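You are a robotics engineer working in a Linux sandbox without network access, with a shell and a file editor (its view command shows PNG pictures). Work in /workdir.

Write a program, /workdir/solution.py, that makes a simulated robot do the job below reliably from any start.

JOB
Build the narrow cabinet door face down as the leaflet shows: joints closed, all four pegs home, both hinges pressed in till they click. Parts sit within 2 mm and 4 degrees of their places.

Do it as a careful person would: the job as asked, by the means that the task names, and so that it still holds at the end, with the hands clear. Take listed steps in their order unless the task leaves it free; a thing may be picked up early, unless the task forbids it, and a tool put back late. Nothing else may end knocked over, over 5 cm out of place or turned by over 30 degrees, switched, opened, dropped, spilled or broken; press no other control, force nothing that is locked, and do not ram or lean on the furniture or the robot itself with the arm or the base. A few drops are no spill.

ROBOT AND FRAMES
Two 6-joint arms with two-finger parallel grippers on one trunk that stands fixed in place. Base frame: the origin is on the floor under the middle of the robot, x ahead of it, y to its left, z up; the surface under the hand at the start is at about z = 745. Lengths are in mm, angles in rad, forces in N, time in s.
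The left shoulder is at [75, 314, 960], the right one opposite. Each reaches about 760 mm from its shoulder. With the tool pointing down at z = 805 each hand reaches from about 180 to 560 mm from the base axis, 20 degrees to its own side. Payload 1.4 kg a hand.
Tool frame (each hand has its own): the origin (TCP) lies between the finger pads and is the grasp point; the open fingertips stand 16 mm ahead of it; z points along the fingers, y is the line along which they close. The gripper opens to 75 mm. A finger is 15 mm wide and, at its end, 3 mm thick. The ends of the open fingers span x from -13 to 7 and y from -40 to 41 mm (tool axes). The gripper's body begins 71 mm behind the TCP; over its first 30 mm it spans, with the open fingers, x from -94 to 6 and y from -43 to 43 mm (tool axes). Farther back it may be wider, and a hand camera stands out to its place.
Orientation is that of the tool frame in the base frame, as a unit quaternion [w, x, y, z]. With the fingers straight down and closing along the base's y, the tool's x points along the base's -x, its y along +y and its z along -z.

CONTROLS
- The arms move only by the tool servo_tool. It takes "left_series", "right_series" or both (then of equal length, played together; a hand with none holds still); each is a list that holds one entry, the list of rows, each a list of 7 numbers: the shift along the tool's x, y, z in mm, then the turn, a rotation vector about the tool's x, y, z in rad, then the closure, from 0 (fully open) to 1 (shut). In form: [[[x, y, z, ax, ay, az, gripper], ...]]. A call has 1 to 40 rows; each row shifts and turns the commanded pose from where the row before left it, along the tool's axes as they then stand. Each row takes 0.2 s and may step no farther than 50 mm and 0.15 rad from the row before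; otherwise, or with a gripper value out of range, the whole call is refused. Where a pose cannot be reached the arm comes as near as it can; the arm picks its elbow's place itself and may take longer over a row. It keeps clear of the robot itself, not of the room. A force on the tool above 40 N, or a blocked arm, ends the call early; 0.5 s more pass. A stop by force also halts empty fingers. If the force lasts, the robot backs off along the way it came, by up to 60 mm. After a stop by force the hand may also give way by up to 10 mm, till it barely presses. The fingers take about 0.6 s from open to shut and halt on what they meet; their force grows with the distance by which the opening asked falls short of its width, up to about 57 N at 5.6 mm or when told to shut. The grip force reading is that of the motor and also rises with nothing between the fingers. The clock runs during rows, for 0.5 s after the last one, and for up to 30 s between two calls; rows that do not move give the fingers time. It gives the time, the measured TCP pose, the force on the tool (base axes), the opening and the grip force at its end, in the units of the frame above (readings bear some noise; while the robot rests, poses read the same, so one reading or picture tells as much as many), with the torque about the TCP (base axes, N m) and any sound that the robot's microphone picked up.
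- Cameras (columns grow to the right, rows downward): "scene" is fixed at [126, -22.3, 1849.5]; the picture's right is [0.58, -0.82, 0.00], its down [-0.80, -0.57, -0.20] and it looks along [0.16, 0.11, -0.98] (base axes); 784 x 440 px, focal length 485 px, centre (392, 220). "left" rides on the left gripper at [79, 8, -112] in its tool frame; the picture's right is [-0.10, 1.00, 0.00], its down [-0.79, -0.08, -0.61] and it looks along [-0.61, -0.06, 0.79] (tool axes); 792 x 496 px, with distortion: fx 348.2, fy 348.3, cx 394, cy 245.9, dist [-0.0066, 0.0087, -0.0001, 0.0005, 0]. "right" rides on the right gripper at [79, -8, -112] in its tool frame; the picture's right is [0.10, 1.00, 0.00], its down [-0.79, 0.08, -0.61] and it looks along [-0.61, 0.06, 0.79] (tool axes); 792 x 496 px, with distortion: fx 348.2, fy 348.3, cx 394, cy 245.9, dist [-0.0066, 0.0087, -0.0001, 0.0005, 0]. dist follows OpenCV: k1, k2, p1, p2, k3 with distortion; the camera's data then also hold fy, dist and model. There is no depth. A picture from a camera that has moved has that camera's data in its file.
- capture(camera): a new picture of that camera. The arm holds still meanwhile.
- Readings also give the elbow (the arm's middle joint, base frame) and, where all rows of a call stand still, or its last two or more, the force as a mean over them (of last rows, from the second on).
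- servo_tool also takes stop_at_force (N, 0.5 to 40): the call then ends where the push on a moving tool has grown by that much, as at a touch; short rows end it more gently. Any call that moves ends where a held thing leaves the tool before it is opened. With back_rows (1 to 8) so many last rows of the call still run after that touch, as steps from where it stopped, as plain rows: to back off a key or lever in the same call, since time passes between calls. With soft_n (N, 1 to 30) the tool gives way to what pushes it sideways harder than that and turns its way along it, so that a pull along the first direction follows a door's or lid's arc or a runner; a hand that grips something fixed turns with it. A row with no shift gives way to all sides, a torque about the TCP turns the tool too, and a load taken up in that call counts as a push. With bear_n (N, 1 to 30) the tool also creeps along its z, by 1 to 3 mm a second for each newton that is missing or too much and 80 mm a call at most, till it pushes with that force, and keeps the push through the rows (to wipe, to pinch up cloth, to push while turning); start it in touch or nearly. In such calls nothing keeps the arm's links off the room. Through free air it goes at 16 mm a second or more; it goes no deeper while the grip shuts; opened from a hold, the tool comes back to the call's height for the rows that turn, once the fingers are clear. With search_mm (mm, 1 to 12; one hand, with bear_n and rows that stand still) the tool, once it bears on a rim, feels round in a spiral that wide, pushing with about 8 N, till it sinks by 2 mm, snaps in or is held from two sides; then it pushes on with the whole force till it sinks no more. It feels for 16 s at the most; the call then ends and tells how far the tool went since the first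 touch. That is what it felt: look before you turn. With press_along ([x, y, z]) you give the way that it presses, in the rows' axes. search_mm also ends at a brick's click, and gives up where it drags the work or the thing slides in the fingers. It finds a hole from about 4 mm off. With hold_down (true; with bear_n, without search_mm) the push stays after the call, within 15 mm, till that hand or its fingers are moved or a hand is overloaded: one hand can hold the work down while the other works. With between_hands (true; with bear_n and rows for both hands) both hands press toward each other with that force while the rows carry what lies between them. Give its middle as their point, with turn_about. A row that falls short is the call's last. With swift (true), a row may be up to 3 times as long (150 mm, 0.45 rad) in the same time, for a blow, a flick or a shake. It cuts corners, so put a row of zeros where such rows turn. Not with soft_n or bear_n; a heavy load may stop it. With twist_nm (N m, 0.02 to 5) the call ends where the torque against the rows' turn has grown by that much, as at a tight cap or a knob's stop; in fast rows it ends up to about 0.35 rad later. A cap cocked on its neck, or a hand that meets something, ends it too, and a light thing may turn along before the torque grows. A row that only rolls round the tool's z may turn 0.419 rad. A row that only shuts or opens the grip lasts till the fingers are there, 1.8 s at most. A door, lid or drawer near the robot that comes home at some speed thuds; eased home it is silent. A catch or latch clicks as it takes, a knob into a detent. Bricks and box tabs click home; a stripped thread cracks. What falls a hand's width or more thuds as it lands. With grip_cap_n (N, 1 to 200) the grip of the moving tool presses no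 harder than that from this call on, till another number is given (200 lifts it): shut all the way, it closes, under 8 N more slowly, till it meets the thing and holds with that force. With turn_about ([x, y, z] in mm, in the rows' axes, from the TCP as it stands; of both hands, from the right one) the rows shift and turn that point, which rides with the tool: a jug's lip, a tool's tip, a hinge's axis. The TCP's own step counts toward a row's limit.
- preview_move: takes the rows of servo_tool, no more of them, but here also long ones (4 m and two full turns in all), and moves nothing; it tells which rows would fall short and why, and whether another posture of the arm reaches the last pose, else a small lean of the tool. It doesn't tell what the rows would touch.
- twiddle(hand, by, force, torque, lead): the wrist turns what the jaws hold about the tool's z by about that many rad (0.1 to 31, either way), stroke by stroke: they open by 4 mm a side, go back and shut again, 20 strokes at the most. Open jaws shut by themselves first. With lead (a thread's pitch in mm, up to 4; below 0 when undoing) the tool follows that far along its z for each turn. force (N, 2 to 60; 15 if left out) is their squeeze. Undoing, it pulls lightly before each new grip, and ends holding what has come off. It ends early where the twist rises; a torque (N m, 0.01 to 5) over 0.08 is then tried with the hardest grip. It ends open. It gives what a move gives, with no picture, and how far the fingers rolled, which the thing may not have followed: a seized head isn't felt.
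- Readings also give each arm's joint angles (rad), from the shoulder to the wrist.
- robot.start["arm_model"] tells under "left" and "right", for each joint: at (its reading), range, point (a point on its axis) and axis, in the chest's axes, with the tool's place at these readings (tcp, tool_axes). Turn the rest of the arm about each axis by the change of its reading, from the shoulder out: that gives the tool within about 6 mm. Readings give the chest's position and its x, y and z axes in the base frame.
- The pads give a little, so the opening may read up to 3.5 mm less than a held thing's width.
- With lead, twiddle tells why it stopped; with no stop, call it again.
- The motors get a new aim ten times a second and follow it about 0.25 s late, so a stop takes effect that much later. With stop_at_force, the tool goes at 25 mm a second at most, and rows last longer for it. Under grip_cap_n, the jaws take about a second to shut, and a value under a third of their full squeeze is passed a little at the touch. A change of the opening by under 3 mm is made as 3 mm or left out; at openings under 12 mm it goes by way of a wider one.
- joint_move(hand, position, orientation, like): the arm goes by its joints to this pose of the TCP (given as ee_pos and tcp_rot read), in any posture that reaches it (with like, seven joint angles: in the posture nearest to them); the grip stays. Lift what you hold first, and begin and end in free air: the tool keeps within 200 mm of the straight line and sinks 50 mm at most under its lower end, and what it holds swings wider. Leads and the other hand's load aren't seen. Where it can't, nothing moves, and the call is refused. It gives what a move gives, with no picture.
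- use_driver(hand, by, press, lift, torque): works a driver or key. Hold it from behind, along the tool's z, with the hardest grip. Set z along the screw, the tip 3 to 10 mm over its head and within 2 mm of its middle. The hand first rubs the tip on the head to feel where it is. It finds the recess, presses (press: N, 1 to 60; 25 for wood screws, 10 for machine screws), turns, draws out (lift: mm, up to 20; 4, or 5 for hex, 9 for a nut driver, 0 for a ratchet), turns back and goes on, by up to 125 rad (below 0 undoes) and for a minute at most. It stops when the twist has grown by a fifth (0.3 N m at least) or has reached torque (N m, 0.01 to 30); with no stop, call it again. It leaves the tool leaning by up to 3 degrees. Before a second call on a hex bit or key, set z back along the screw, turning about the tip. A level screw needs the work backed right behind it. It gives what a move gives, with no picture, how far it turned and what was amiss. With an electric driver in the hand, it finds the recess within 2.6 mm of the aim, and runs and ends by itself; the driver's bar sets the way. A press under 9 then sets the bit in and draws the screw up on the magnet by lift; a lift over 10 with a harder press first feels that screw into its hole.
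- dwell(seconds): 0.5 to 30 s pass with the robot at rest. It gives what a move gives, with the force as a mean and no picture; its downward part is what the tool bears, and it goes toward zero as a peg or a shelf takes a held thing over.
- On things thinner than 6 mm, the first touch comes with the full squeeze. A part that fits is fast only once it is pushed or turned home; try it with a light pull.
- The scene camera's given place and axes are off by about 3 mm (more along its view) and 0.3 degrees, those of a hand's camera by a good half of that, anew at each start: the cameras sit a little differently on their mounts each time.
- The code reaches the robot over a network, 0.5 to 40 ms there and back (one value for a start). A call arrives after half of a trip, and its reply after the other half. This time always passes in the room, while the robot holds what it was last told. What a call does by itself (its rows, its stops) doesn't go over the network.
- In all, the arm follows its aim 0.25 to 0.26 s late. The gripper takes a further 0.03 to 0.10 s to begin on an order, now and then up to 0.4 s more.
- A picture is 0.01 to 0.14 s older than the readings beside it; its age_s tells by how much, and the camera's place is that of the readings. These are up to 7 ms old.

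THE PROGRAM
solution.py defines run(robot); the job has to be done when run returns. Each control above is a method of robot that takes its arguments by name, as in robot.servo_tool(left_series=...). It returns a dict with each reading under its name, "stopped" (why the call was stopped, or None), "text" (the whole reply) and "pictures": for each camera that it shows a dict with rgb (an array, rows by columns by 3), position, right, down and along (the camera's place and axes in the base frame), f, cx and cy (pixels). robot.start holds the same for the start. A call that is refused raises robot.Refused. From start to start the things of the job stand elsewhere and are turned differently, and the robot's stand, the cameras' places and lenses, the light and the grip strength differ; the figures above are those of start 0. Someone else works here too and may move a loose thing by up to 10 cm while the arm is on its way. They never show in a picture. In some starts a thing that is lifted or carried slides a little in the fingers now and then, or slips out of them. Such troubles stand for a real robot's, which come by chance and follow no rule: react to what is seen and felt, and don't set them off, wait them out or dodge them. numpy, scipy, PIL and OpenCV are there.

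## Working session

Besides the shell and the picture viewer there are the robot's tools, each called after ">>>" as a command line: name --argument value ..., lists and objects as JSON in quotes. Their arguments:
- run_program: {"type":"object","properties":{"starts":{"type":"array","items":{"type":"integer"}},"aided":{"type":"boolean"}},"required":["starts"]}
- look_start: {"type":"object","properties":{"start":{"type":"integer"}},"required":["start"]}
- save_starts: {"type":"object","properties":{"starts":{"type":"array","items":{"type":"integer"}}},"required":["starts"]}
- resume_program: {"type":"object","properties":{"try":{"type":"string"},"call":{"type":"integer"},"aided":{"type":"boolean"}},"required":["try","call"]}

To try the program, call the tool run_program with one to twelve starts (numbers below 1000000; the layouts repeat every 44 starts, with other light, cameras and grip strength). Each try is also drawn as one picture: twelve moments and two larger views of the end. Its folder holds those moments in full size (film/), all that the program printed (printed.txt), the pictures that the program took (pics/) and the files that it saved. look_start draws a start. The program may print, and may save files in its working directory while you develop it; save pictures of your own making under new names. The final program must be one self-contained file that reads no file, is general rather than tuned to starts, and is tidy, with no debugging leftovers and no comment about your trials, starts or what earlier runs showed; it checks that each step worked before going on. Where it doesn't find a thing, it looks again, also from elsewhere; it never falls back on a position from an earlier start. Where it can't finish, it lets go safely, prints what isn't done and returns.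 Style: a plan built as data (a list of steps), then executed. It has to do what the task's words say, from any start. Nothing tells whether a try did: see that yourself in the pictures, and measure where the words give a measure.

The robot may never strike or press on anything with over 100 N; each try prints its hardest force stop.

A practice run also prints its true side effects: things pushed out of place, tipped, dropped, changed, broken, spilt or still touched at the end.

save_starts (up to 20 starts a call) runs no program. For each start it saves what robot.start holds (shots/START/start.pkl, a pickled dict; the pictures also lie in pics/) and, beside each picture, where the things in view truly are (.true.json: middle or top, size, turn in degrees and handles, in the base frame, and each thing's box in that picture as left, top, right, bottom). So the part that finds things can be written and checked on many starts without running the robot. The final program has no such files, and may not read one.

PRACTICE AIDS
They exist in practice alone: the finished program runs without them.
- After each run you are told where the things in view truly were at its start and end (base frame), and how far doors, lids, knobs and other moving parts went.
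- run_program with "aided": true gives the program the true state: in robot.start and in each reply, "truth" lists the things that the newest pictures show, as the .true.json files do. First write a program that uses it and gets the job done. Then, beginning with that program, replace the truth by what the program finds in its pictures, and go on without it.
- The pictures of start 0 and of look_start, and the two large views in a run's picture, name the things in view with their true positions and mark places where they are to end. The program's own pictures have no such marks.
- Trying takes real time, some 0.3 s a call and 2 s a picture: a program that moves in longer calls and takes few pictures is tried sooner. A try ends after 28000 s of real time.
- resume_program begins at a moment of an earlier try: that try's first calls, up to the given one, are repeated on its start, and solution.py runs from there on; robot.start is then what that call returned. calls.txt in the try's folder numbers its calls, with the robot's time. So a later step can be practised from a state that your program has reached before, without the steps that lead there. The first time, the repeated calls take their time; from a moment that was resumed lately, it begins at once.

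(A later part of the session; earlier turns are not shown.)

View /workdir/v/m0.png

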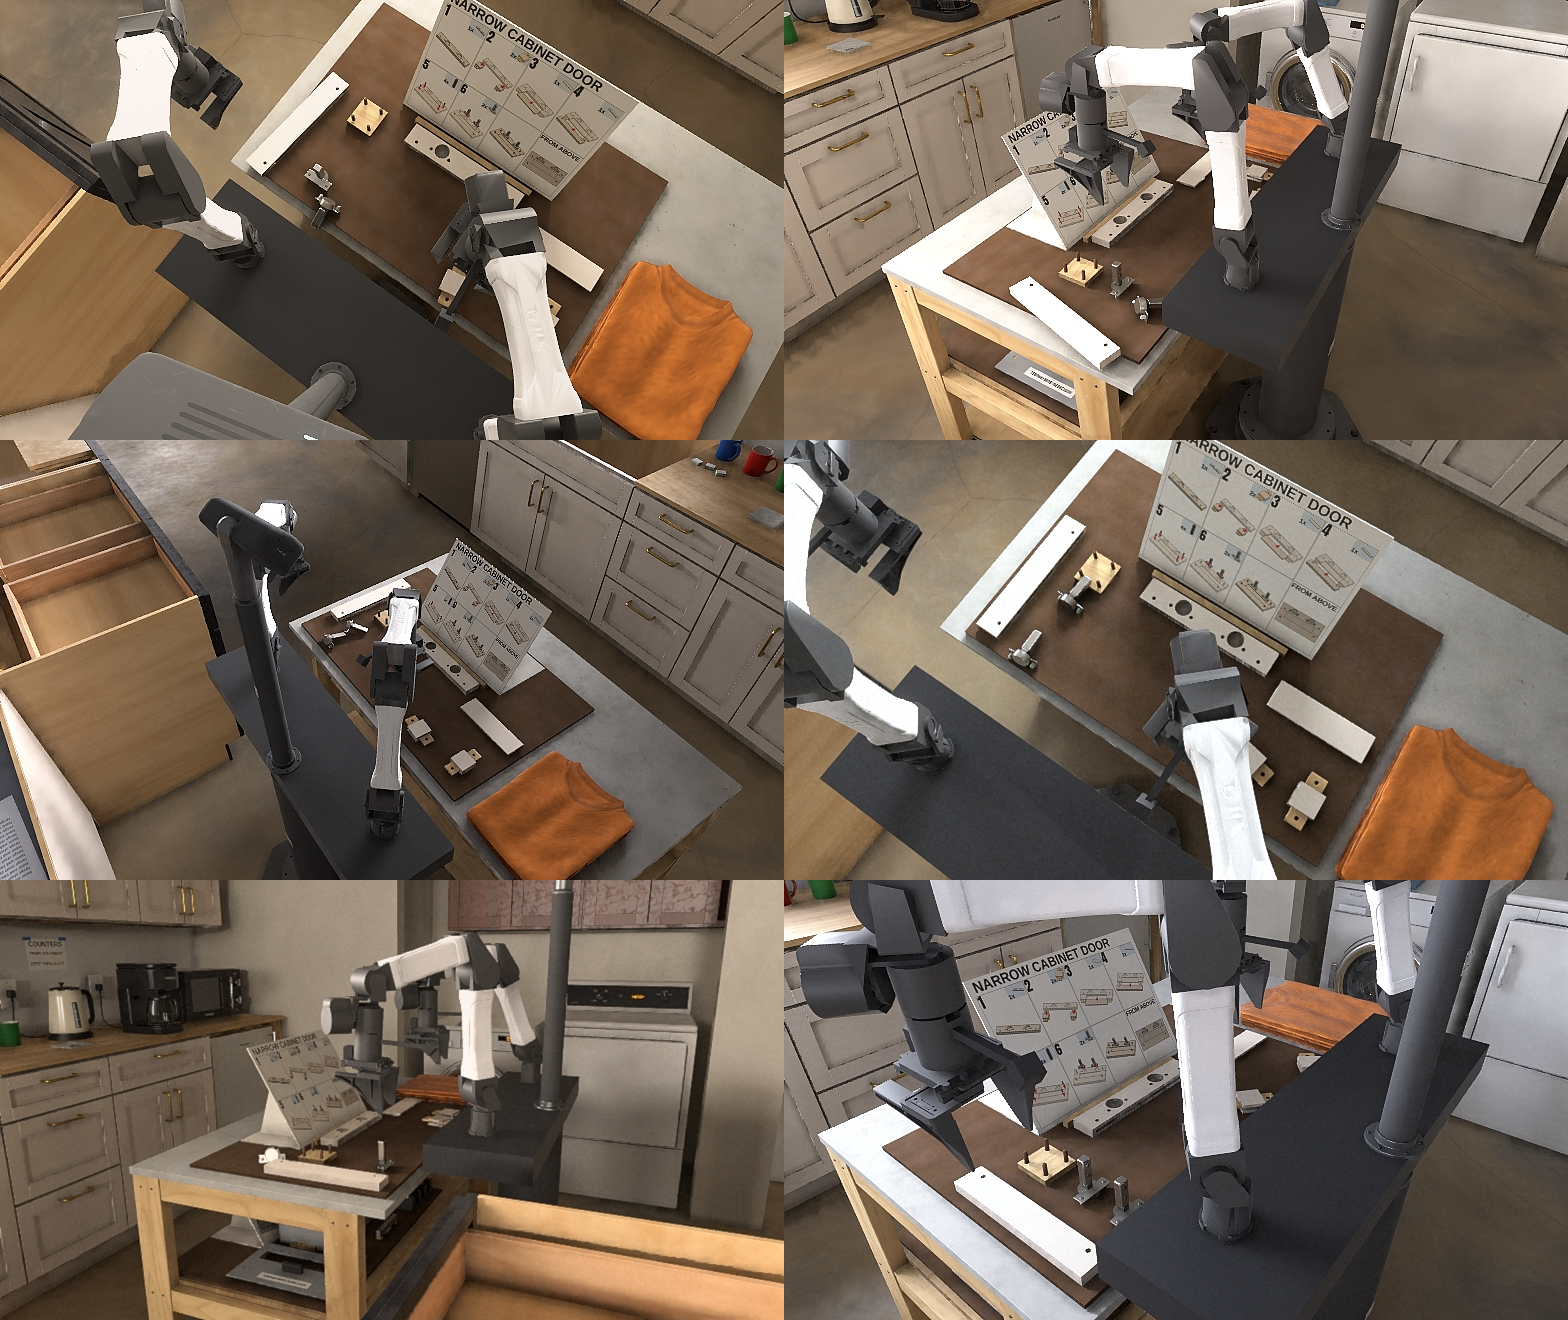

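View /workdir/v/m1.png

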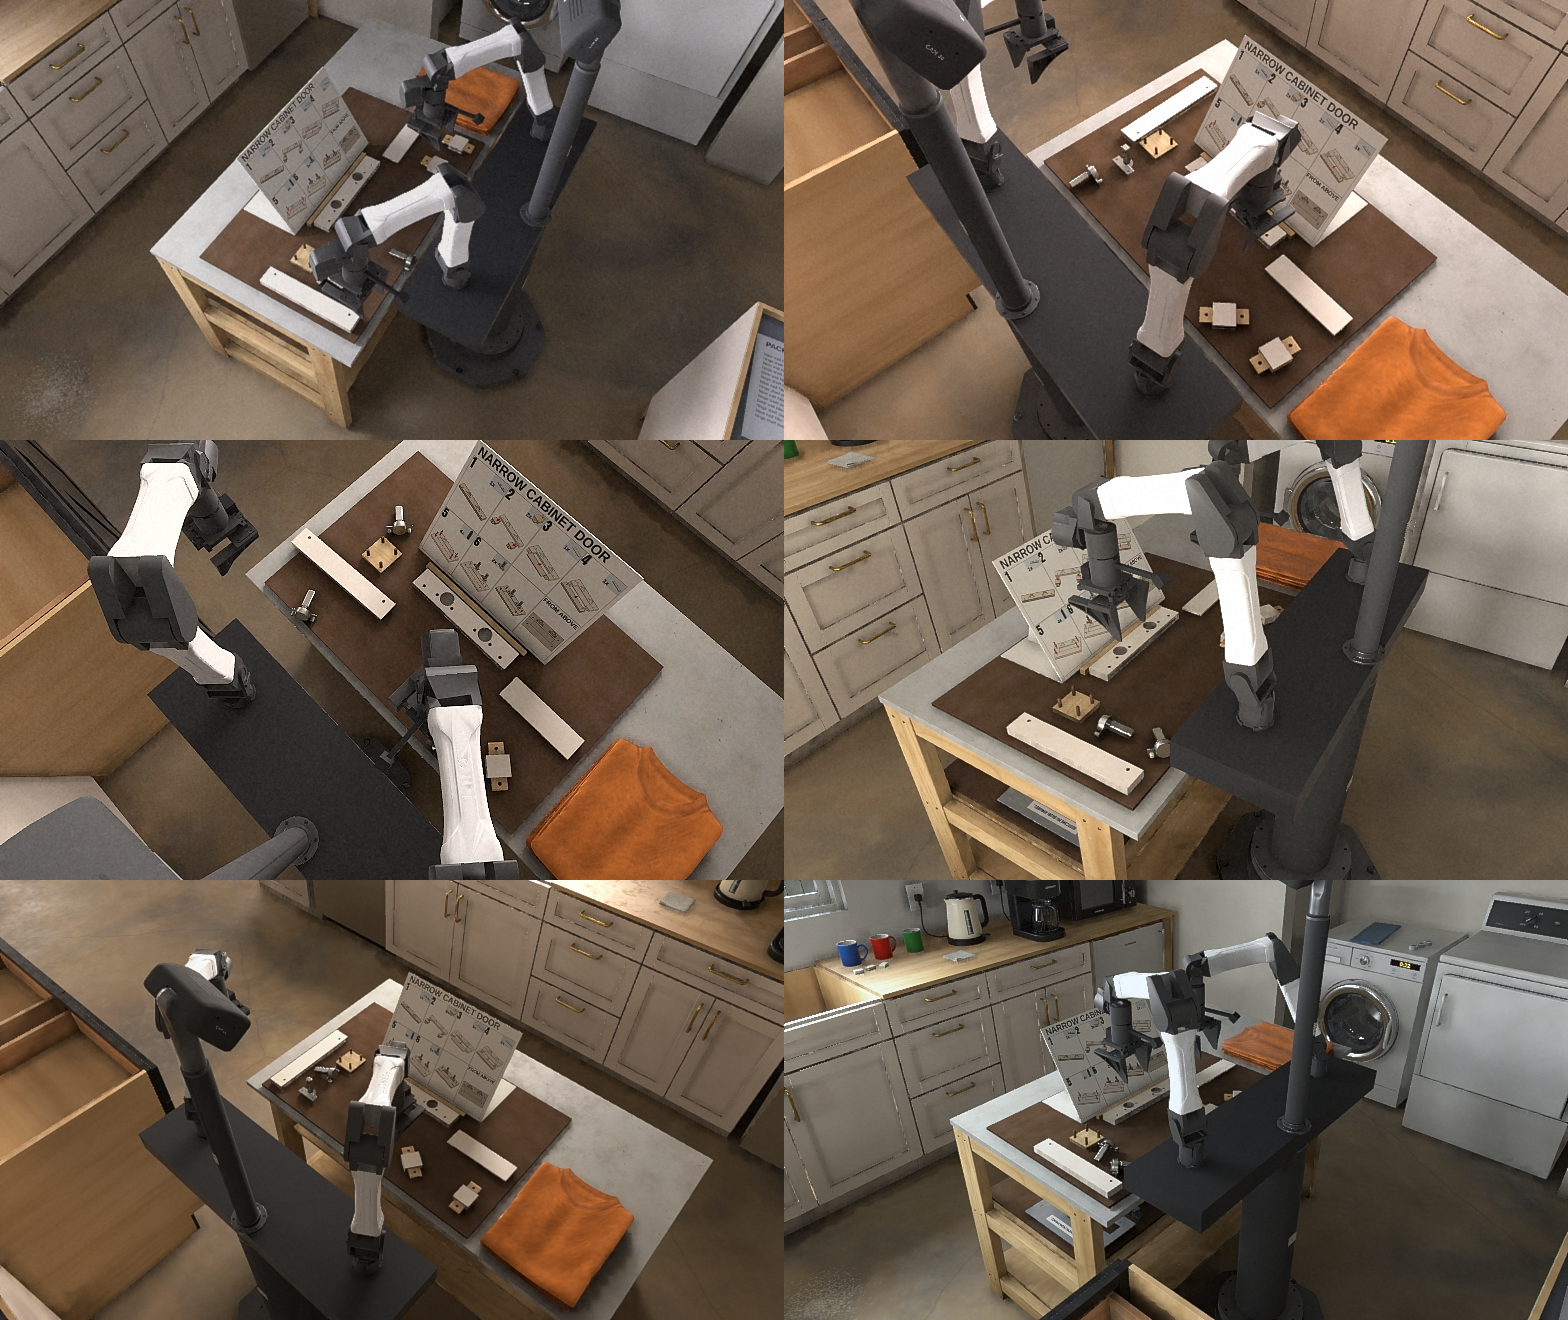

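>>> save_starts --starts '[32,33,34,35,36,37,38,39,40,41,42,43]'

```text
shots/32: start.pkl, pics/000_scene.true.json, pics/000_right.true.json, pics/000_left.true.json
shots/33: start.pkl, pics/000_scene.true.json, pics/000_right.true.json, pics/000_left.true.json
shots/34: start.pkl, pics/000_scene.true.json, pics/000_right.true.json, pics/000_left.true.json
shots/35: start.pkl, pics/000_scene.true.json, pics/000_right.true.json, pics/000_left.true.json
shots/36: start.pkl, pics/000_scene.true.json, pics/000_right.true.json, pics/000_left.true.json
shots/37: start.pkl, pics/000_scene.true.json, pics/000_right.true.json, pics/000_left.true.json
shots/38: start.pkl, pics/000_scene.true.json, pics/000_right.true.json, pics/000_left.true.json
shots/39: start.pkl, pics/000_scene.true.json, pics/000_right.true.json, pics/000_left.true.json
shots/40: start.pkl, pics/000_scene.true.json, pics/000_right.true.json, pics/000_left.true.json
shots/41: start.pkl, pics/000_scene.true.json, pics/000_right.true.json, pics/000_left.true.json
shots/42: start.pkl, pics/000_scene.true.json, pics/000_right.true.json, pics/000_left.true.json
shots/43: start.pkl, pics/000_scene.true.json, pics/000_right.true.json, pics/000_left.true.json
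```

>>> look_start --start 5

```text
time: 0.0
left_ee_pos: [220.0, 500.0, 1029.1]
left_tcp_rot: [0.003, -0.006, 1.0, 0.001]
left_ft_force: [-0.2, 0.6, 0.3]
left_moment: [-0.01, 0.0, 0.02]
left_opening: 75.0
left_finger_force: 0.1
left_joint angles: [-0.78, 0.066, 0.0, 1.562, 1.51, 1.569, -0.766]
left_elbow: [86.9, 325.9, 1223.1]
right_ee_pos: [265.7, -55.6, 971.8]
right_tcp_rot: [0.002, -0.01, 1.0, 0.001]
right_ft_force: [-0.8, -0.5, -0.4]
right_moment: [-0.02, -0.03, 0.03]
right_opening: 75.0
right_finger_force: 0.0
right_joint angles: [0.777, 0.297, 0.0, 1.515, 1.326, 1.573, 0.756]
right_elbow: [129.1, -231.8, 1212.0]
chest position: [-0.0, -0.1, 960.1]
chest axes: [[1.0, -0.0004, 0.0], [0.0004, 1.0, 0.0], [0.0, 0.0, 1.0]]
pictures: runs/004_start5/pics/000_scene.png, runs/004_start5/pics/000_right.png, runs/004_start5/pics/000_left.png
```

```bash
cd /workdir; cat > truth.py <<'EOF'
import json,pickle,numpy as np
def things(s):
    out=[]
    for c in ('scene','left','right'):
        for t in json.load(open(f'/workdir/shots/{s}/pics/000_{c}.true.json'))['things']:
            if not any(o['name']==t['name'] and o['centre']==t['centre'] for o in out): out.append(t)
    return out
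EOF
python3 -c "
from truth import *
for s in range(44):
    T=things(s)
    b=[t for t in T if t['name']=='bored stile'][0]
    def rel(t): return '(%d,%d|%d,%d|z%d y%d t%d)'%(t['centre'][0],t['centre'][1],t['centre'][0]-b['centre'][0],t['centre'][1]-b['centre'][1],t['centre'][2],t['yaw'],t['tilt'])
    g=lambda n:' '.join(rel(t) for t in T if t['name']==n)
    pg=[t['centre'] for t in T if 'peg' in t['name']]
    print(s,'B',b['centre'][:2],b['yaw'],'S',g('plain stile'),'R',g('door rail'),'P',g('raised door panel'),'H',g('press-in hinge'),'pegs',len(pg),np.round(np.mean(pg,0)-b['centre'])[:2] if pg else '')
print(set(t['name'] for s in range(44) for t in things(s)))
"; python3 -c "
import cv2
im=cv2.imread('shots/3/pics/000_scene.png')[0:240,340:630]
cv2.imwrite('v/a.png',cv2.resize(im,None,fx=5,fy=5,interpolation=cv2.INTER_CUBIC))"
```

```text
0 B [501.0, 46.0] -90.0 S (367,427|-134,381|z763 y-6 t0) R (266,-87|-235,-133|z763 y-81 t0) (310,-289|-191,-335|z763 y90 t0) P (455,-239|-46,-285|z760 y-90 t0) H (290,304|-211,258|z790 y-90 t0) (224,250|-277,204|z760 y-89 t117) pegs 4 [-25. 258.]
1 B [451.0, 96.0] -90.0 S (363,498|-88,402|z763 y-14 t0) R (197,-118|-254,-214|z763 y-169 t0) (260,-239|-191,-335|z763 y90 t0) P (405,-189|-46,-285|z760 y-90 t0) H (225,370|-226,274|z766 y-38 t105) (320,354|-131,258|z790 y-90 t0) pegs 4 [-25. 258.]
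2 B [561.0, 115.0] -90.0 S (537,482|-24,367|z763 y-1 t0) R (338,-67|-223,-182|z763 y176 t0) (372,-221|-189,-336|z763 y90 t0) P (517,-170|-44,-285|z760 y-90 t0) H (333,387|-228,272|z766 y88 t105) (414,385|-147,270|z766 y40 t105) pegs 4 [-25. 258.]
3 B [551.0, 46.0] -90.0 S (446,411|-105,365|z763 y0 t0) R (364,-160|-187,-206|z763 y-11 t0) (360,-289|-191,-335|z763 y90 t0) P (505,-239|-46,-285|z760 y-90 t0) H (315,320|-236,274|z766 y98 t105) (464,308|-87,262|z771 y88 t93) pegs 4 [-25. 258.]
4 B [501.0, 96.0] -90.0 S (396,461|-105,365|z763 y0 t0) R (283,-149|-218,-245|z763 y83 t0) (287,-64|-214,-160|z763 y78 t0) P (455,-189|-46,-285|z760 y-90 t0) H (290,354|-211,258|z790 y-90 t0) (582,394|81,298|z766 y30 t105) pegs 4 [-25. 258.]
5 B [451.0, 46.0] -90.0 S (346,411|-105,365|z763 y0 t0) R (257,-79|-194,-125|z763 y141 t0) (230,-288|-221,-334|z763 y-140 t0) P (405,-239|-46,-285|z760 y-90 t0) H (240,304|-211,258|z790 y-90 t0) (320,304|-131,258|z790 y-90 t0) pegs 4 [-25. 258.]
6 B [501.0, 146.0] -90.0 S (396,511|-105,365|z763 y0 t0) R (310,-89|-191,-235|z763 y-90 t0) (293,-206|-208,-352|z763 y90 t0) P (455,-139|-46,-285|z760 y-90 t0) H (242,264|-259,118|z760 y91 t96) (372,430|-129,284|z766 y-90 t105) pegs 4 [-25. 258.]
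7 B [500.0, -54.0] -90.0 S (577,277|77,331|z763 y2 t0) R (280,-262|-220,-208|z763 y-133 t0) (302,-393|-198,-339|z763 y80 t0) P (455,-339|-45,-285|z760 y-90 t0) H (263,230|-237,284|z766 y-99 t105) (370,204|-130,258|z790 y-90 t0) pegs 4 [-24. 258.]
8 B [551.0, 96.0] -90.0 S (421,383|-130,287|z763 y94 t0) R (313,-61|-238,-157|z763 y147 t0) (355,-193|-196,-289|z763 y138 t0) P (505,-189|-46,-285|z760 y-90 t0) H (622,390|71,294|z766 y137 t105) (305,384|-246,288|z766 y118 t105) pegs 3 [-33. 265.]
9 B [461.0, 111.0] -90.0 S (359,477|-102,366|z763 y0 t0) R (271,-32|-190,-143|z763 y-174 t0) (243,-162|-218,-273|z763 y-31 t0) P (414,-173|-47,-284|z760 y-90 t0) H (227,367|-234,256|z766 y46 t105) (322,385|-139,274|z766 y-78 t105) pegs 4 [-22. 258.]
10 B [600.0, -4.0] -90.0 S (496,361|-104,365|z763 y0 t0) R (403,-153|-197,-149|z763 y-36 t0) (410,-339|-190,-335|z763 y90 t0) P (555,-289|-45,-285|z760 y-90 t0) H (390,254|-210,258|z790 y-90 t0) (484,279|-116,283|z766 y-164 t105) pegs 4 [-24. 258.]
11 B [455.0, 61.0] -91.0 S (354,427|-101,366|z763 y-1 t0) R (234,-155|-221,-216|z763 y-51 t0) (254,-25|-201,-86|z763 y-89 t0) P (407,-224|-48,-285|z760 y-91 t0) H (253,345|-202,284|z766 y-40 t105) (342,338|-113,277|z766 y-164 t105) pegs 4 [-22. 258.]
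12 B [451.0, 96.0] -90.0 S (346,461|-105,365|z763 y0 t0) R (240,-133|-211,-229|z763 y-134 t0) (218,-241|-233,-337|z763 y-73 t0) P (405,-189|-46,-285|z760 y-90 t0) H (240,354|-211,258|z790 y-90 t0) (320,354|-131,258|z790 y-90 t0) pegs 4 [-25. 258.]
13 B [500.0, -4.0] -90.0 S (383,412|-117,416|z762 y5 t12) R (295,-191|-205,-187|z763 y73 t0) (372,-75|-128,-71|z763 y-96 t0) P (455,-289|-45,-285|z760 y-90 t0) H (531,285|31,289|z766 y-139 t105) (351,318|-149,322|z766 y-124 t105) pegs 4 [-24. 258.]
14 B [501.0, 46.0] -90.0 S (413,443|-88,397|z763 y2 t0) R (272,-64|-229,-110|z763 y25 t0) (276,-253|-225,-299|z763 y153 t0) P (455,-239|-46,-285|z760 y-90 t0) H (594,327|93,281|z766 y32 t105) (386,323|-115,277|z766 y-137 t105) pegs 4 [-25. 258.]
15 B [551.0, 96.0] -90.0 S (423,454|-128,358|z763 y175 t0) R (349,-76|-202,-172|z763 y-147 t0) (360,-239|-191,-335|z763 y90 t0) P (505,-189|-46,-285|z760 y-90 t0) H (340,354|-211,258|z790 y-90 t0) (420,354|-131,258|z790 y-90 t0) pegs 4 [-25. 258.]
16 B [557.0, 108.0] -91.0 S (569,499|12,391|z763 y176 t0) R (362,-122|-195,-230|z763 y-91 t0) (350,-18|-207,-126|z763 y169 t0) P (506,-176|-51,-284|z760 y-91 t0) H (318,417|-239,309|z766 y84 t105) (300,125|-257,17|z760 y89 t96) pegs 3 [-28. 266.]
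17 B [607.0, 12.0] -91.0 S (512,380|-95,368|z763 y-1 t0) R (381,-127|-226,-139|z763 y145 t0) (351,-291|-256,-303|z763 y-10 t0) P (555,-271|-52,-283|z760 y-91 t0) H (404,276|-203,264|z790 y-91 t0) (484,274|-123,262|z790 y-91 t0) pegs 1 [  8. 280.]
18 B [558.0, -1.0] -90.0 S (453,364|-105,365|z763 y0 t0) R (388,-78|-170,-77|z763 y86 t0) (294,-137|-264,-136|z763 y-180 t0) P (513,-286|-45,-285|z760 y-90 t0) H (333,278|-225,279|z766 y-25 t105) (456,257|-102,258|z766 y-18 t105) pegs 0 
19 B [550.0, -4.0] -90.0 S (445,361|-105,365|z763 y0 t0) R (341,-199|-209,-195|z763 y-151 t0) (360,-339|-190,-335|z763 y90 t0) P (505,-289|-45,-285|z760 y-90 t0) H (473,450|-77,454|z753 y-165 t112) (383,285|-167,289|z766 y168 t105) pegs 4 [-25. 258.]
20 B [559.0, 7.0] -89.0 S (594,355|35,348|z763 y-4 t0) R (349,-75|-210,-82|z763 y-94 t0) (372,-330|-187,-337|z763 y91 t0) P (516,-278|-43,-285|z760 y-89 t0) H (373,253|-186,246|z766 y-52 t105) (371,369|-188,362|z766 y134 t105) pegs 4 [-28. 258.]
21 B [550.0, -4.0] -90.0 S (481,383|-69,387|z763 y-14 t0) R (332,-178|-218,-174|z763 y-46 t0) (322,-302|-228,-298|z763 y-61 t0) P (505,-289|-45,-285|z760 y-90 t0) H (276,144|-274,148|z760 y-92 t116) (354,255|-196,259|z766 y-9 t105) pegs 4 [-25. 258.]
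22 B [501.0, 96.0] -90.0 S (466,486|-35,390|z763 y-178 t0) R (299,-16|-202,-112|z763 y139 t0) (304,-182|-197,-278|z763 y-161 t0) P (455,-189|-46,-285|z760 y-90 t0) H (242,381|-259,285|z765 y-111 t107) (373,367|-128,271|z766 y-52 t105) pegs 4 [-25. 258.]
23 B [451.0, 96.0] -90.0 S (422,501|-29,405|z763 y169 t0) R (260,-139|-191,-235|z763 y-90 t0) (237,7|-214,-89|z763 y26 t0) P (405,-189|-46,-285|z760 y-90 t0) H (190,268|-261,172|z760 y87 t96) (332,381|-119,285|z766 y86 t105) pegs 4 [-25. 258.]
24 B [501.0, 96.0] -90.0 S (396,461|-105,365|z763 y0 t0) R (295,-12|-206,-108|z763 y-178 t0) (271,-200|-230,-296|z763 y131 t0) P (455,-189|-46,-285|z760 y-90 t0) H (267,381|-234,285|z766 y146 t105) (370,354|-131,258|z790 y-90 t0) pegs 0 
25 B [601.0, 96.0] -90.0 S (496,461|-105,365|z763 y0 t0) R (382,-84|-219,-180|z763 y-170 t0) (368,-236|-233,-332|z763 y-171 t0) P (555,-189|-46,-285|z760 y-90 t0) H (391,394|-210,298|z766 y-179 t105) (491,389|-110,293|z766 y20 t105) pegs 3 [-33. 265.]
26 B [556.0, 3.0] -90.0 S (453,368|-103,365|z763 y0 t0) R (339,-183|-217,-186|z763 y-116 t0) (365,-331|-191,-334|z763 y90 t0) P (510,-282|-46,-285|z760 y-90 t0) H (292,259|-264,256|z765 y-48 t106) (427,262|-129,259|z790 y-90 t0) pegs 4 [-24. 258.]
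27 B [500.0, -54.0] -90.0 S (396,311|-104,365|z763 y0 t0) R (287,-264|-213,-210|z763 y-52 t0) (286,-123|-214,-69|z763 y-111 t0) P (455,-339|-45,-285|z760 y-90 t0) H (290,204|-210,258|z790 y-90 t0) (370,204|-130,258|z790 y-90 t0) pegs 4 [-24. 258.]
28 B [501.0, 146.0] -90.0 S (424,540|-77,394|z763 y16 t0) R (255,-97|-246,-243|z763 y-168 t0) (284,35|-217,-111|z763 y24 t0) P (455,-139|-46,-285|z760 y-90 t0) H (264,419|-237,273|z766 y130 t105) (387,399|-114,253|z766 y-21 t105) pegs 4 [-25. 258.]
29 B [560.0, 99.0] -90.0 S (457,464|-103,365|z763 y0 t0) R (352,-98|-208,-197|z763 y129 t0) (356,-221|-204,-320|z763 y-121 t0) P (513,-186|-47,-285|z760 y-90 t0) H (351,358|-209,259|z790 y-90 t0) (411,385|-149,286|z766 y-148 t105) pegs 2 [  2. 258.]
30 B [451.0, 146.0] -90.0 S (346,511|-105,365|z763 y0 t0) R (235,47|-216,-99|z763 y-112 t0) (246,-197|-205,-343|z763 y98 t0) P (405,-139|-46,-285|z760 y-90 t0) H (240,404|-211,258|z790 y-90 t0) (334,446|-117,300|z766 y-175 t104) pegs 4 [-25. 258.]
31 B [501.0, 46.0] -90.0 S (396,411|-105,365|z763 y0 t0) R (271,-57|-230,-103|z763 y63 t0) (306,-274|-195,-320|z763 y-156 t0) P (455,-239|-46,-285|z760 y-90 t0) H (271,335|-230,289|z766 y99 t105) (370,304|-131,258|z790 y-90 t0) pegs 4 [-25. 258.]
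32 B [501.0, 96.0] -90.0 S (515,482|14,386|z763 y175 t0) R (272,-89|-229,-185|z763 y59 t0) (310,-239|-191,-335|z763 y90 t0) P (455,-189|-46,-285|z760 y-90 t0) H (285,393|-216,297|z766 y14 t105) (370,354|-131,258|z790 y-90 t0) pegs 4 [-26. 258.]
33 B [551.0, 46.0] -90.0 S (446,411|-105,365|z763 y0 t0) R (352,-118|-199,-164|z763 y81 t0) (344,-269|-207,-315|z763 y-64 t0) P (505,-239|-46,-285|z760 y-90 t0) H (366,312|-185,266|z769 y86 t97) (420,304|-131,258|z790 y-91 t0) pegs 3 [-33. 265.]
34 B [559.0, 151.0] -89.0 S (448,514|-111,363|z763 y1 t0) R (341,-46|-218,-197|z763 y72 t0) (363,-185|-196,-336|z763 y163 t0) P (519,-135|-40,-286|z760 y-89 t0) H (344,406|-215,255|z790 y-89 t0) (424,407|-135,256|z790 y-89 t0) pegs 4 [-29. 257.]
35 B [550.0, -4.0] -90.0 S (519,373|-31,377|z763 y-13 t0) R (328,-91|-222,-87|z763 y132 t0) (360,-339|-190,-335|z763 y90 t0) P (505,-289|-45,-285|z760 y-90 t0) H (340,254|-210,258|z790 y-90 t0) (420,254|-130,258|z790 y-90 t0) pegs 4 [-24. 258.]
36 B [500.0, -4.0] -90.0 S (396,361|-104,365|z763 y0 t0) R (269,-240|-231,-236|z763 y107 t0) (292,-341|-208,-337|z763 y-85 t0) P (455,-289|-45,-285|z760 y-90 t0) H (290,254|-210,258|z790 y-90 t0) (400,271|-100,275|z766 y109 t105) pegs 4 [-24. 258.]
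37 B [460.0, -47.0] -89.0 S (345,316|-115,363|z763 y1 t0) R (260,-253|-200,-206|z763 y-164 t0) (278,-387|-182,-340|z763 y91 t0) P (422,-333|-38,-286|z760 y-89 t0) H (216,248|-244,295|z766 y-161 t105) (337,215|-123,262|z766 y-57 t105) pegs 4 [-32. 257.]
38 B [560.0, -42.0] -90.0 S (582,343|22,385|z763 y174 t0) R (342,-130|-218,-88|z763 y34 t0) (342,-366|-218,-324|z763 y35 t0) P (515,-327|-45,-285|z760 y-90 t0) H (317,240|-243,282|z766 y-32 t105) (448,215|-112,257|z766 y44 t105) pegs 4 [-26. 258.]
39 B [500.0, -4.0] -90.0 S (396,361|-104,365|z763 y0 t0) R (274,-80|-226,-76|z763 y115 t0) (276,-331|-224,-327|z763 y-62 t0) P (455,-289|-45,-285|z760 y-90 t0) H (291,297|-209,301|z766 y-158 t105) (572,278|72,282|z766 y46 t105) pegs 4 [-24. 258.]
40 B [550.0, -4.0] -90.0 S (422,406|-128,410|z763 y-172 t0) R (344,-90|-206,-86|z763 y26 t0) (360,-339|-190,-335|z763 y90 t0) P (505,-289|-45,-285|z760 y-90 t0) H (294,271|-256,275|z765 y-62 t106) (427,302|-123,306|z766 y-179 t105) pegs 4 [-25. 258.]
41 B [450.0, -4.0] -90.0 S (332,400|-118,404|z763 y4 t0) R (252,-102|-198,-98|z763 y-31 t0) (217,-243|-233,-239|z763 y-94 t0) P (405,-289|-45,-285|z760 y-90 t0) H (222,274|-228,278|z766 y-45 t105) (530,330|80,334|z766 y93 t105) pegs 4 [-24. 258.]
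42 B [556.0, 107.0] -90.0 S (452,472|-104,365|z763 y0 t0) R (349,-202|-207,-309|z763 y38 t0) (332,-36|-224,-143|z763 y99 t0) P (510,-178|-46,-285|z760 y-90 t0) H (445,359|-111,252|z766 y-16 t105) (286,301|-270,194|z761 y-89 t113) pegs 4 [-24. 258.]
43 B [451.0, 96.0] -90.0 S (387,517|-64,421|z761 y-1 t14) R (255,-161|-196,-257|z763 y88 t0) P (405,-189|-46,-285|z760 y-90 t0) H (233,377|-218,281|z766 y81 t105) (320,354|-131,258|z790 y-90 t0) pegs 0 
{'folded orange t-shirt', 'plain stile', 'bored stile', 'raised door panel', 'door rail', 'walnut peg', 'press-in hinge', 'cabinet door leaflet', 'door layout board'}
```

View /workdir/v/a.png

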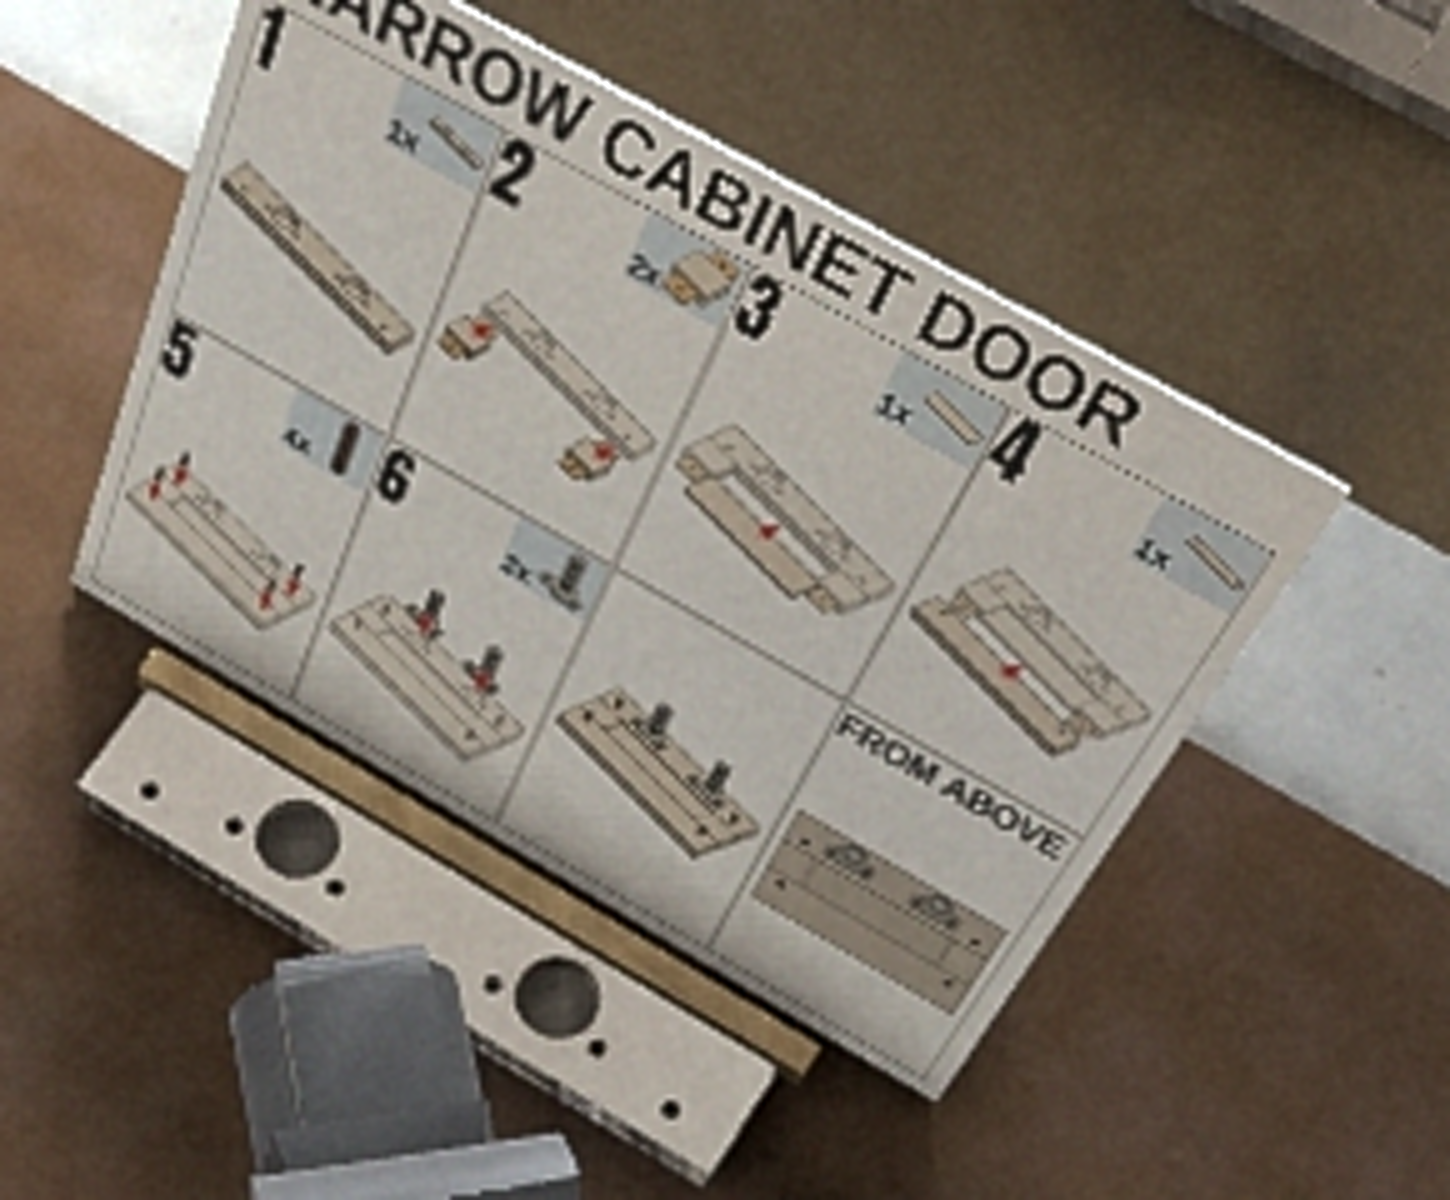

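```bash
cd /workdir; cat > solution.py <<'EOF'
import numpy as np, pickle, time
from scipy.spatial.transform import Rotation as Rot
R0=np.diag([-1.,1,-1])
def ori(yaw=0,pitch=0,roll=0):
    return Rot.from_euler('ZYX',[yaw,pitch,roll],degrees=True).as_matrix()@R0
def q2R(q): return Rot.from_quat([q[1],q[2],q[3],q[0]]).as_matrix()
def run(robot):
    last={'r':robot.start}
    log=[]
    def pose(h):
        r=last['r']; return np.array(r[h+'_ee_pos']),q2R(r[h+'_tcp_rot'])
    def move(h,p,R,g=0):
        p0,Ra=pose(h); p=np.array(p,float)
        rv=Rot.from_matrix(Ra.T@R).as_rotvec()
        n=int(max(1,np.ceil(np.linalg.norm(p-p0)/25),np.ceil(np.linalg.norm(rv)/0.12)))
        rows=[];Rc=Ra
        for i in range(n):
            rows.append(list(Rc.T@(p-p0)/n)+list(rv/n)+[g]); Rc=Rc@Rot.from_rotvec(rv/n).as_matrix()
        t=time.time()
        r=robot.servo_tool(**{h+'_series':[[[float(x) for x in w] for w in rows]]}); last['r']=r
        q,Rq=pose(h)
        print(h,'to',p,'err',np.round(q-p,1),np.round(np.degrees(Rot.from_matrix(Rq@R.T).as_rotvec()),2),r['stopped'],list(r.get('pictures',{}).keys()),r[h+'_ft_force'],round(time.time()-t,2),r['time'])
        return r
    def snap(h):
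        r=robot.capture(camera=h); last['r']={**last['r'],**r}; log.append(r); return r
    r=move('right',(330,46,980),ori(0,-20)); print(r['text'])
    r=snap('right'); print(r['text']); print(r.keys())
    move('right',(450,46,930),ori(0,-35));snap('right')
    move('right',(430,46,830),ori(0,0));snap('right')
    move('right',(430,-50,810),ori(0,-20));snap('right')
    move('right',(300,-87,880),ori(0,0));snap('right')
    move('right',(300,-87,810),ori(0,0));snap('right')
    move('right',(290,-87,810),ori(60,0));snap('right')
    move('right',(290,-87,810),ori(-60,0));snap('right')
    move('right',(440,-239,830),ori(-60,0));snap('right')
    move('right',(440,-239,830),ori(0,0));snap('right')
    move('right',(300,-239,950),ori(0,0));snap('right')
    move('left',(350,300,970),ori(0,0));snap('left')
    move('left',(320,300,860),ori(0,0));snap('left')
    move('left',(250,250,850),ori(0,0));snap('left')
    move('left',(480,300,830),ori(0,0));snap('left')
    move('left',(380,400,860),ori(60,0));snap('left')
    move('left',(300,300,860),ori(-70,0));snap('left')
    move('left',(300,300,960),ori(0,0));snap('scene')
    for k in range(3):
        r=robot.servo_tool(left_series=[[[0,0,0,0,0,0,0]]]); print(r['left_ee_pos'],r['left_tcp_rot'])
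    for k in range(6):
        r=robot.servo_tool(left_series=[[[1,0,0,0,0,0,0]]]); print(r['left_ee_pos'],r['left_tcp_rot'])
    for k in range(6):
        r=robot.servo_tool(left_series=[[[-1,0,0,0,0,0,0]]]); print(r['left_ee_pos'],r['left_tcp_rot'])
    r=robot.preview_move(left_series=[[[-500,0,0,0,0,0,0]]]); print(r)
    pickle.dump(log,open('log.pkl','wb'))
EOF
```

```text
(no output)
```

>>> run_program --starts '[0]' --aided true

```text
start 0: the program ran to its end; ended at 52 s after 52 calls; force stops 0; side effects: none; picture: runs/005_start0/film.png
truly, at the start (base frame, mm): bored stile middle [501.0, 46.0, 763.0], turned -90.0 degrees; plain stile middle [367.0, 427.0, 763.0], turned -6.0 degrees; door rail middle [266.0, -87.0, 763.0], turned -81.0 degrees; door rail middle [310.0, -289.0, 763.0], turned 90.0 degrees; raised door panel middle [455.0, -239.0, 760.0], turned -90.0 degrees; walnut peg middle [451.0, 326.0, 772.0], turned -90.0 degrees; walnut peg middle [451.0, 281.0, 772.0], turned -90.0 degrees; walnut peg middle [501.0, 326.0, 772.0], turned -90.0 degrees; walnut peg middle [501.0, 281.0, 772.0], turned -90.0 degrees; press-in hinge middle [290.0, 304.0, 790.0], turned -90.0 degrees; press-in hinge middle [224.0, 250.0, 760.0], turned -89.0 degrees; door layout board middle [488.0, 46.0, 756.0], turned -90.0 degrees; cabinet door leaflet middle [651.0, 46.0, 887.0], turned -90.0 degrees
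truly, at the end (base frame, mm): bored stile middle [501.0, 46.0, 763.0], turned -90.0 degrees; plain stile middle [367.0, 427.0, 763.0], turned -6.0 degrees; door rail middle [266.0, -87.0, 763.0], turned -81.0 degrees; door rail middle [310.0, -289.0, 763.0], turned 90.0 degrees; raised door panel middle [455.0, -239.0, 760.0], turned -90.0 degrees; walnut peg middle [451.0, 326.0, 772.0], turned -90.0 degrees; walnut peg middle [451.0, 281.0, 772.0], turned -90.0 degrees; walnut peg middle [501.0, 326.0, 772.0], turned -90.0 degrees; walnut peg middle [501.0, 281.0, 772.0], turned -90.0 degrees; press-in hinge middle [291.0, 304.0, 790.0], turned -88.0 degrees; press-in hinge middle [224.0, 250.0, 760.0], turned -89.0 degrees; folded orange t-shirt middle [404.0, -531.0, 774.0], turned -89.0 degrees; folded orange t-shirt middle [412.0, -528.0, 754.0], turned -91.0 degrees; door layout board middle [488.0, 46.0, 756.0], turned -90.0 degrees; cabinet door leaflet middle [651.0, 46.0, 887.0], turned -90.0 degrees
row 1 (row 1: joint 4 at its end (1 is at the shoulder); short by 327.0 mm and 0.0 rad; no clear posture reaches the last pose from here)', 'left hand would fall short': 'row 1 (row 1: joint 4 at its end (1 is at the shoulder); short by 327.0 mm and 0.0 rad; no clear posture reaches the last pose from here)', 'truth': [{'name': 'bored stile', 'centre': [501.0, 46.0, 763.0], 'size': [300.0, 52.0, 19.0], 'yaw': -90.0, 'tilt': 0, 'foot_top_z': [754.0, 773.0]}, {'name': 'plain stile', 'centre': [367.0, 427.0, 763.0], 'size': [300.0, 52.0, 19.0], 'yaw': -6.0, 'tilt': 0, 'foot_top_z': [754.0, 773.0]}, {'name': 'door rail', 'centre': [266.0, -87.0, 763.0], 'size': [52.0, 104.0, 19.0], 'yaw': -81.0, 'tilt': 0, 'foot_top_z': [754.0, 773.0]}, {'name': 'door rail', 'centre':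 [310.0, -289.0, 763.0], 'size': [52.0, 104.0, 19.0], 'yaw': 90.0, 'tilt': 0, 'foot_top_z': [754.0, 773.0]}, {'name': 'raised door panel', 'centre': [455.0, -239.0, 760.0], 'size': [206.0, 59.0, 12.0], 'yaw': -90.0, 'tilt': 0, 'foot_top_z': [754.0, 766.0]}, {'name': 'walnut peg', 'centre': [451.0, 326.0, 772.0], 'size': [8.0, 8.0, 36.0], 'yaw': -90.0, 'tilt': 0, 'foot_top_z': [754.0, 790.0]}, {'name': 'walnut peg', 'centre': [451.0, 281.0, 772.0], 'size': [8.0, 8.0, 36.0], 'yaw': -90.0, 'tilt': 0, 'foot_top_z': [754.0, 790.0]}, {'name': 'walnut peg', 'centre': [501.0, 326.0, 772.0], 'size': [8.0, 8.0, 36.0], 'yaw': -90.0, 'tilt': 0, 'foot_top_z': [754.0, 790.0]}, {'name': 'walnut peg', 'centre': [501.0, 281.0, 772.0], 'size': [8.0, 8.0, 36.0], 'yaw': -90.0, 'tilt': 0, 'foot_top_z': [754.0, 790.0]}, {'name': 'press-in hinge', 'centre': [291.0, 304.0, 790.0], 'size': [64.0, 36.0, 72.0], 'yaw': -88.0, 'tilt': 0, 'foot_top_z': [754.0, 826.0]}, {'name': 'press-in hinge', 'centre': [224.0, 250.0, 760.0], 'size': [64.0, 36.0, 72.0], 'yaw': -89.0, 'tilt': 117, 'foot_top_z': [728.0, 792.0]}, {'name': 'folded orange t-shirt', 'centre': [404.0, -531.0, 774.0], 'size': [286.0, 372.0, 20.0], 'yaw': -89.0, 'tilt': 0, 'foot_top_z': [765.0, 784.0]}, {'name': 'folded orange t-shirt', 'centre': [412.0, -528.0, 754.0], 'size': [286.0, 372.0, 20.0], 'yaw': -91.0, 'tilt': 0, 'foot_top_z': [741.0, 767.0]}, {'name': 'door layout board', 'centre': [488.0, 46.0, 756.0], 'size': [820.0, 535.0, 23.0], 'yaw': -90.0, 'tilt': 0, 'foot_top_z': [745.0, 768.0]}, {'name': 'cabinet door leaflet', 'centre': [651.0, 46.0, 887.0], 'size': [420.0, 193.0, 265.0], 'yaw': -90.0, 'tilt': 0, 'foot_top_z': [754.0, 1019.0]}], 'pictures': {}}
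```

```bash
cd /workdir; ls -R runs/005_start0 | head -100; cut -c1-260 runs/005_start0/printed.txt | head -90; head -20 runs/005_start0/calls.txt | cut -c1-200
```

```text
runs/005_start0:
calls.txt
film
film.png
log.pkl
pics
printed.txt
solution.py

runs/005_start0/film:
00_0s.png
01_5s.png
02_12s.png
03_19s.png
04_26s.png
05_31s.png
06_31s.png
07_38s.png
08_41s.png
09_46s.png
10_51s.png
11_52s.png

runs/005_start0/pics:
000_left.json
000_left.png
000_right.json
000_right.png
000_scene.json
000_scene.png
002_right.json
002_right.png
004_right.json
004_right.png
007_right.json
007_right.png
009_right.json
009_right.png
011_right.json
011_right.png
013_right.json
013_right.png
016_right.json
016_right.png
018_right.json
018_right.png
021_right.json
021_right.png
023_right.json
023_right.png
025_right.json
025_right.png
028_left.json
028_left.png
030_left.json
030_left.png
032_left.json
032_left.png
035_left.json
035_left.png
037_left.json
037_left.png
040_left.json
040_left.png
042_scene.json
042_scene.png
right to [330.  46. 980.] err [-6.5 -7.7  1.3] [-0.16  1.7   0.9 ] None [] [-1.3, -2.1, -0.9] 1.55 1.9
time: 1.9
left_ee_pos: [227.3, 502.3, 970.6]
left_tcp_rot: [-0.001, -0.008, 1.0, 0.005]
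left_ft_force: [-0.8, -0.2, 0.4]
left_moment: [0.02, 0.01, -0.03]
left_opening: 75.0
left_finger_force: 0.0
left_joint angles: [-0.761, 0.075, 0.0, 1.785, 1.276, 1.58, -0.745]
left_elbow: [89.1, 327.2, 1223.0]
right_ee_pos: [323.5, 38.3, 981.3]
right_tcp_rot: [0.159, -0.008, 0.987, 0.0]
right_ft_force: [-1.3, -2.1, -0.9]
right_moment: [0.0, -0.01, 0.03]
right_opening: 75.0
right_finger_force: 0.2
right_joint angles: [0.929, 0.557, 0.0, 1.087, 1.299, 1.824, 0.888]
right_elbow: [156.1, -172.1, 1184.1]
right joints allow a turn about the tool's z of: [1.047, -3.142]
chest position: [0.1, 0.0, 960.0]
chest axes: [[1.0, 0.0, 0.0], [0.0, 1.0, 0.0], [0.0, 0.0, 1.0]]
taken
dict_keys(['stopped', 'text', 'taken', 'truth', 'pictures'])
right to [450.  46. 930.] err [-4.   3.9  5.6] [ 0.6  -0.02 -1.13] None [] [-1.7, -1.8, -0.5] 1.32 3.6
right to [430.  46. 830.] err [20.1  5.7 27.9] [  0.   -13.55  -0.92] None [] [-0.4, 0.9, 1.3] 1.19 5.2
right to [430. -50. 810.] err [-18.   -7.5 -14.7] [-1.96  5.64 -0.11] None [] [1.3, 1.8, -0.3] 1.21 6.7
right to [300. -87. 880.] err [20.   0.5  3.9] [ 1.6  -5.73  1.38] None [] [1.9, -0.1, 0.5] 1.27 8.5
right to [300. -87. 810.] err [-8.7 -5.9  9.6] [-0.57  1.15 -0.23] None [] [0.6, 0.2, 0.8] 1.04 9.8
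right to [290. -87. 810.] err [-4.3  2.2 -2. ] [ 0.18  0.37 -3.03] None [] [0.7, -0.4, -0.4] 1.51 12.2
right to [290. -87. 810.] err [ -4.4   1.5 -11.7] [-0.58  1.52  5.74] None [] [0.1, 2.5, -0.9] 2.75 16.3
right to [ 440. -239.  830.] err [-0.6 -7.7  9.3] [ 0.48 -3.06 -4.17] None [] [-1.1, -1.0, 0.0] 1.62 18.7
right to [ 440. -239.  830.] err [-2.9 -1.7  1.3] [ 0.46  0.57 -1.6 ] None [] [-3.6, -0.3, 0.6] 1.78 21.2
right to [ 300. -239.  950.] err [12.5 -5.3 -2.5] [ 0.57 -0.11  2.86] None [] [1.2, -1.0, 0.2] 1.77 23.4
left to [350. 300. 970.] err [-1.1  2.5  0.6] [-0.23 -0.69 -1.15] None [] [-1.1, 0.1, -0.9] 2.19 25.9
left to [320. 300. 860.] err [-4.1 -2.1  6.7] [-0.23  1.49  0.8 ] None [] [-0.3, 0.0, 0.8] 1.06 27.5
left to [250. 250. 850.] err [ 1.5 -0.1 -9.2] [ 0.11  1.15 -0.92] None [] [1.4, -1.0, -0.5] 1.18 28.8
left to [480. 300. 830.] err [ 9.7  0.4 15.3] [ 0.11 -4.01  1.83] None [] [-2.2, 0.0, 0.0] 3.19 31.4
left to [380. 400. 860.] err [-7.5  2.5 -6.7] [-0.61  3.35 -2.36] None [] [1.6, 1.2, 0.3] 2.2 33.7
left to [300. 300. 860.] err [ 3.3  0.8 -0.3] [0.86 0.23 3.83] None [] [1.8, -0.3, 1.0] 3.64 38.1
left to [300. 300. 960.] err [-0.6  0.8 -7.8] [ 0.69 -0.11 -4.36] None [] [-0.1, -0.2, -0.2] 2.28 40.6
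[297.2, 300.1, 953.8] [-0.001, 0.027, 1.0, 0.005]
[297.2, 300.1, 953.9] [-0.001, 0.027, 1.0, 0.005]
[297.3, 300.1, 953.9] [-0.001, 0.027, 1.0, 0.005]
[297.3, 300.1, 954.1] [-0.001, 0.027, 1.0, 0.005]
[297.4, 299.9, 955.3] [0.003, 0.027, 1.0, 0.006]
[297.4, 300.1, 956.0] [0.005, 0.026, 1.0, 0.006]
[297.3, 300.2, 957.3] [0.008, 0.025, 1.0, 0.006]
[297.0, 300.2, 957.9] [0.009, 0.025, 1.0, 0.006]
[297.1, 300.2, 959.0] [0.012, 0.025, 1.0, 0.006]
[297.1, 300.2, 959.1] [0.012, 0.025, 1.0, 0.006]
[297.1, 300.3, 959.1] [0.012, 0.025, 1.0, 0.006]
[297.2, 300.3, 959.2] [0.012, 0.025, 1.0, 0.006]
[297.2, 300.3, 959.3] [0.012, 0.025, 1.0, 0.006]
[297.3, 300.3, 959.3] [0.012, 0.025, 1.0, 0.006]
[297.3, 300.3, 959.4] [0.012, 0.025, 1.0, 0.006]
{'stopped': None, 'text': 'left hand would fall short: row 1 (row 1: joint 4 at its end (1 is at the shoulder); short by 327.0 mm and 0.0 rad; no clear posture reaches the last pose from here)', 'left hand would fall short': 'row 1 (row 1: joint 4 at its end (
1 1.9 s servo_tool
2 1.9 s capture
3 3.6 s servo_tool
4 3.6 s capture
5 5.2 s servo_tool
6 5.2 s capture
7 6.7 s servo_tool
8 6.7 s capture
9 8.5 s servo_tool
10 8.5 s capture
11 9.8 s servo_tool
12 9.8 s capture
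13 12.2 s servo_tool
14 12.2 s capture
15 16.3 s servo_tool
16 16.3 s capture
17 18.7 s servo_tool
18 18.7 s capture
19 21.2 s servo_tool
20 21.2 s capture
```

```bash
cd /workdir; cat > mont.py <<'EOF'
import cv2,sys,numpy as np
def mont(files,out,cols=2,scale=1.0,crop=None,rot=False):
    ims=[]
    for f in files:
        im=cv2.imread(f) if isinstance(f,str) else f
        if crop: im=im[crop[1]:crop[3],crop[0]:crop[2]]
        if rot: im=im[::-1,::-1].copy()
        if scale!=1: im=cv2.resize(im,None,fx=scale,fy=scale,interpolation=cv2.INTER_CUBIC if scale>1 else cv2.INTER_AREA)
        if isinstance(f,str): cv2.putText(im,f.split('/')[-1][:-4],(3,14),0,0.5,(0,255,255),1)
        ims.append(im)
    h=max(i.shape[0] for i in ims);w=max(i.shape[1] for i in ims)
    ims=[cv2.copyMakeBorder(i,0,h-i.shape[0],0,w-i.shape[1],0) for i in ims]
    while len(ims)%cols: ims.append(np.zeros_like(ims[0]))
    cv2.imwrite(out,np.vstack([np.hstack(ims[i:i+cols]) for i in range(0,len(ims),cols)]))
if __name__=='__main__':
    import argparse
    a=argparse.ArgumentParser();a.add_argument('f',nargs='+');a.add_argument('-c',type=int,default=2);a.add_argument('-s',type=float,default=1);a.add_argument('-k');a.add_argument('-o',default='/workdir/v/a.png');a.add_argument('-r',action='store_true')
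    a=a.parse_args()
    mont(a.f,a.o,a.c,a.s,[int(x) for x in a.k.split(',')] if a.k else None,a.r)
EOF
cd runs/005_start0/pics; python3 /workdir/mont.py 002_right.png 004_right.png 007_right.png 009_right.png 013_right.png 016_right.png -r
```

```text
(no output)
```

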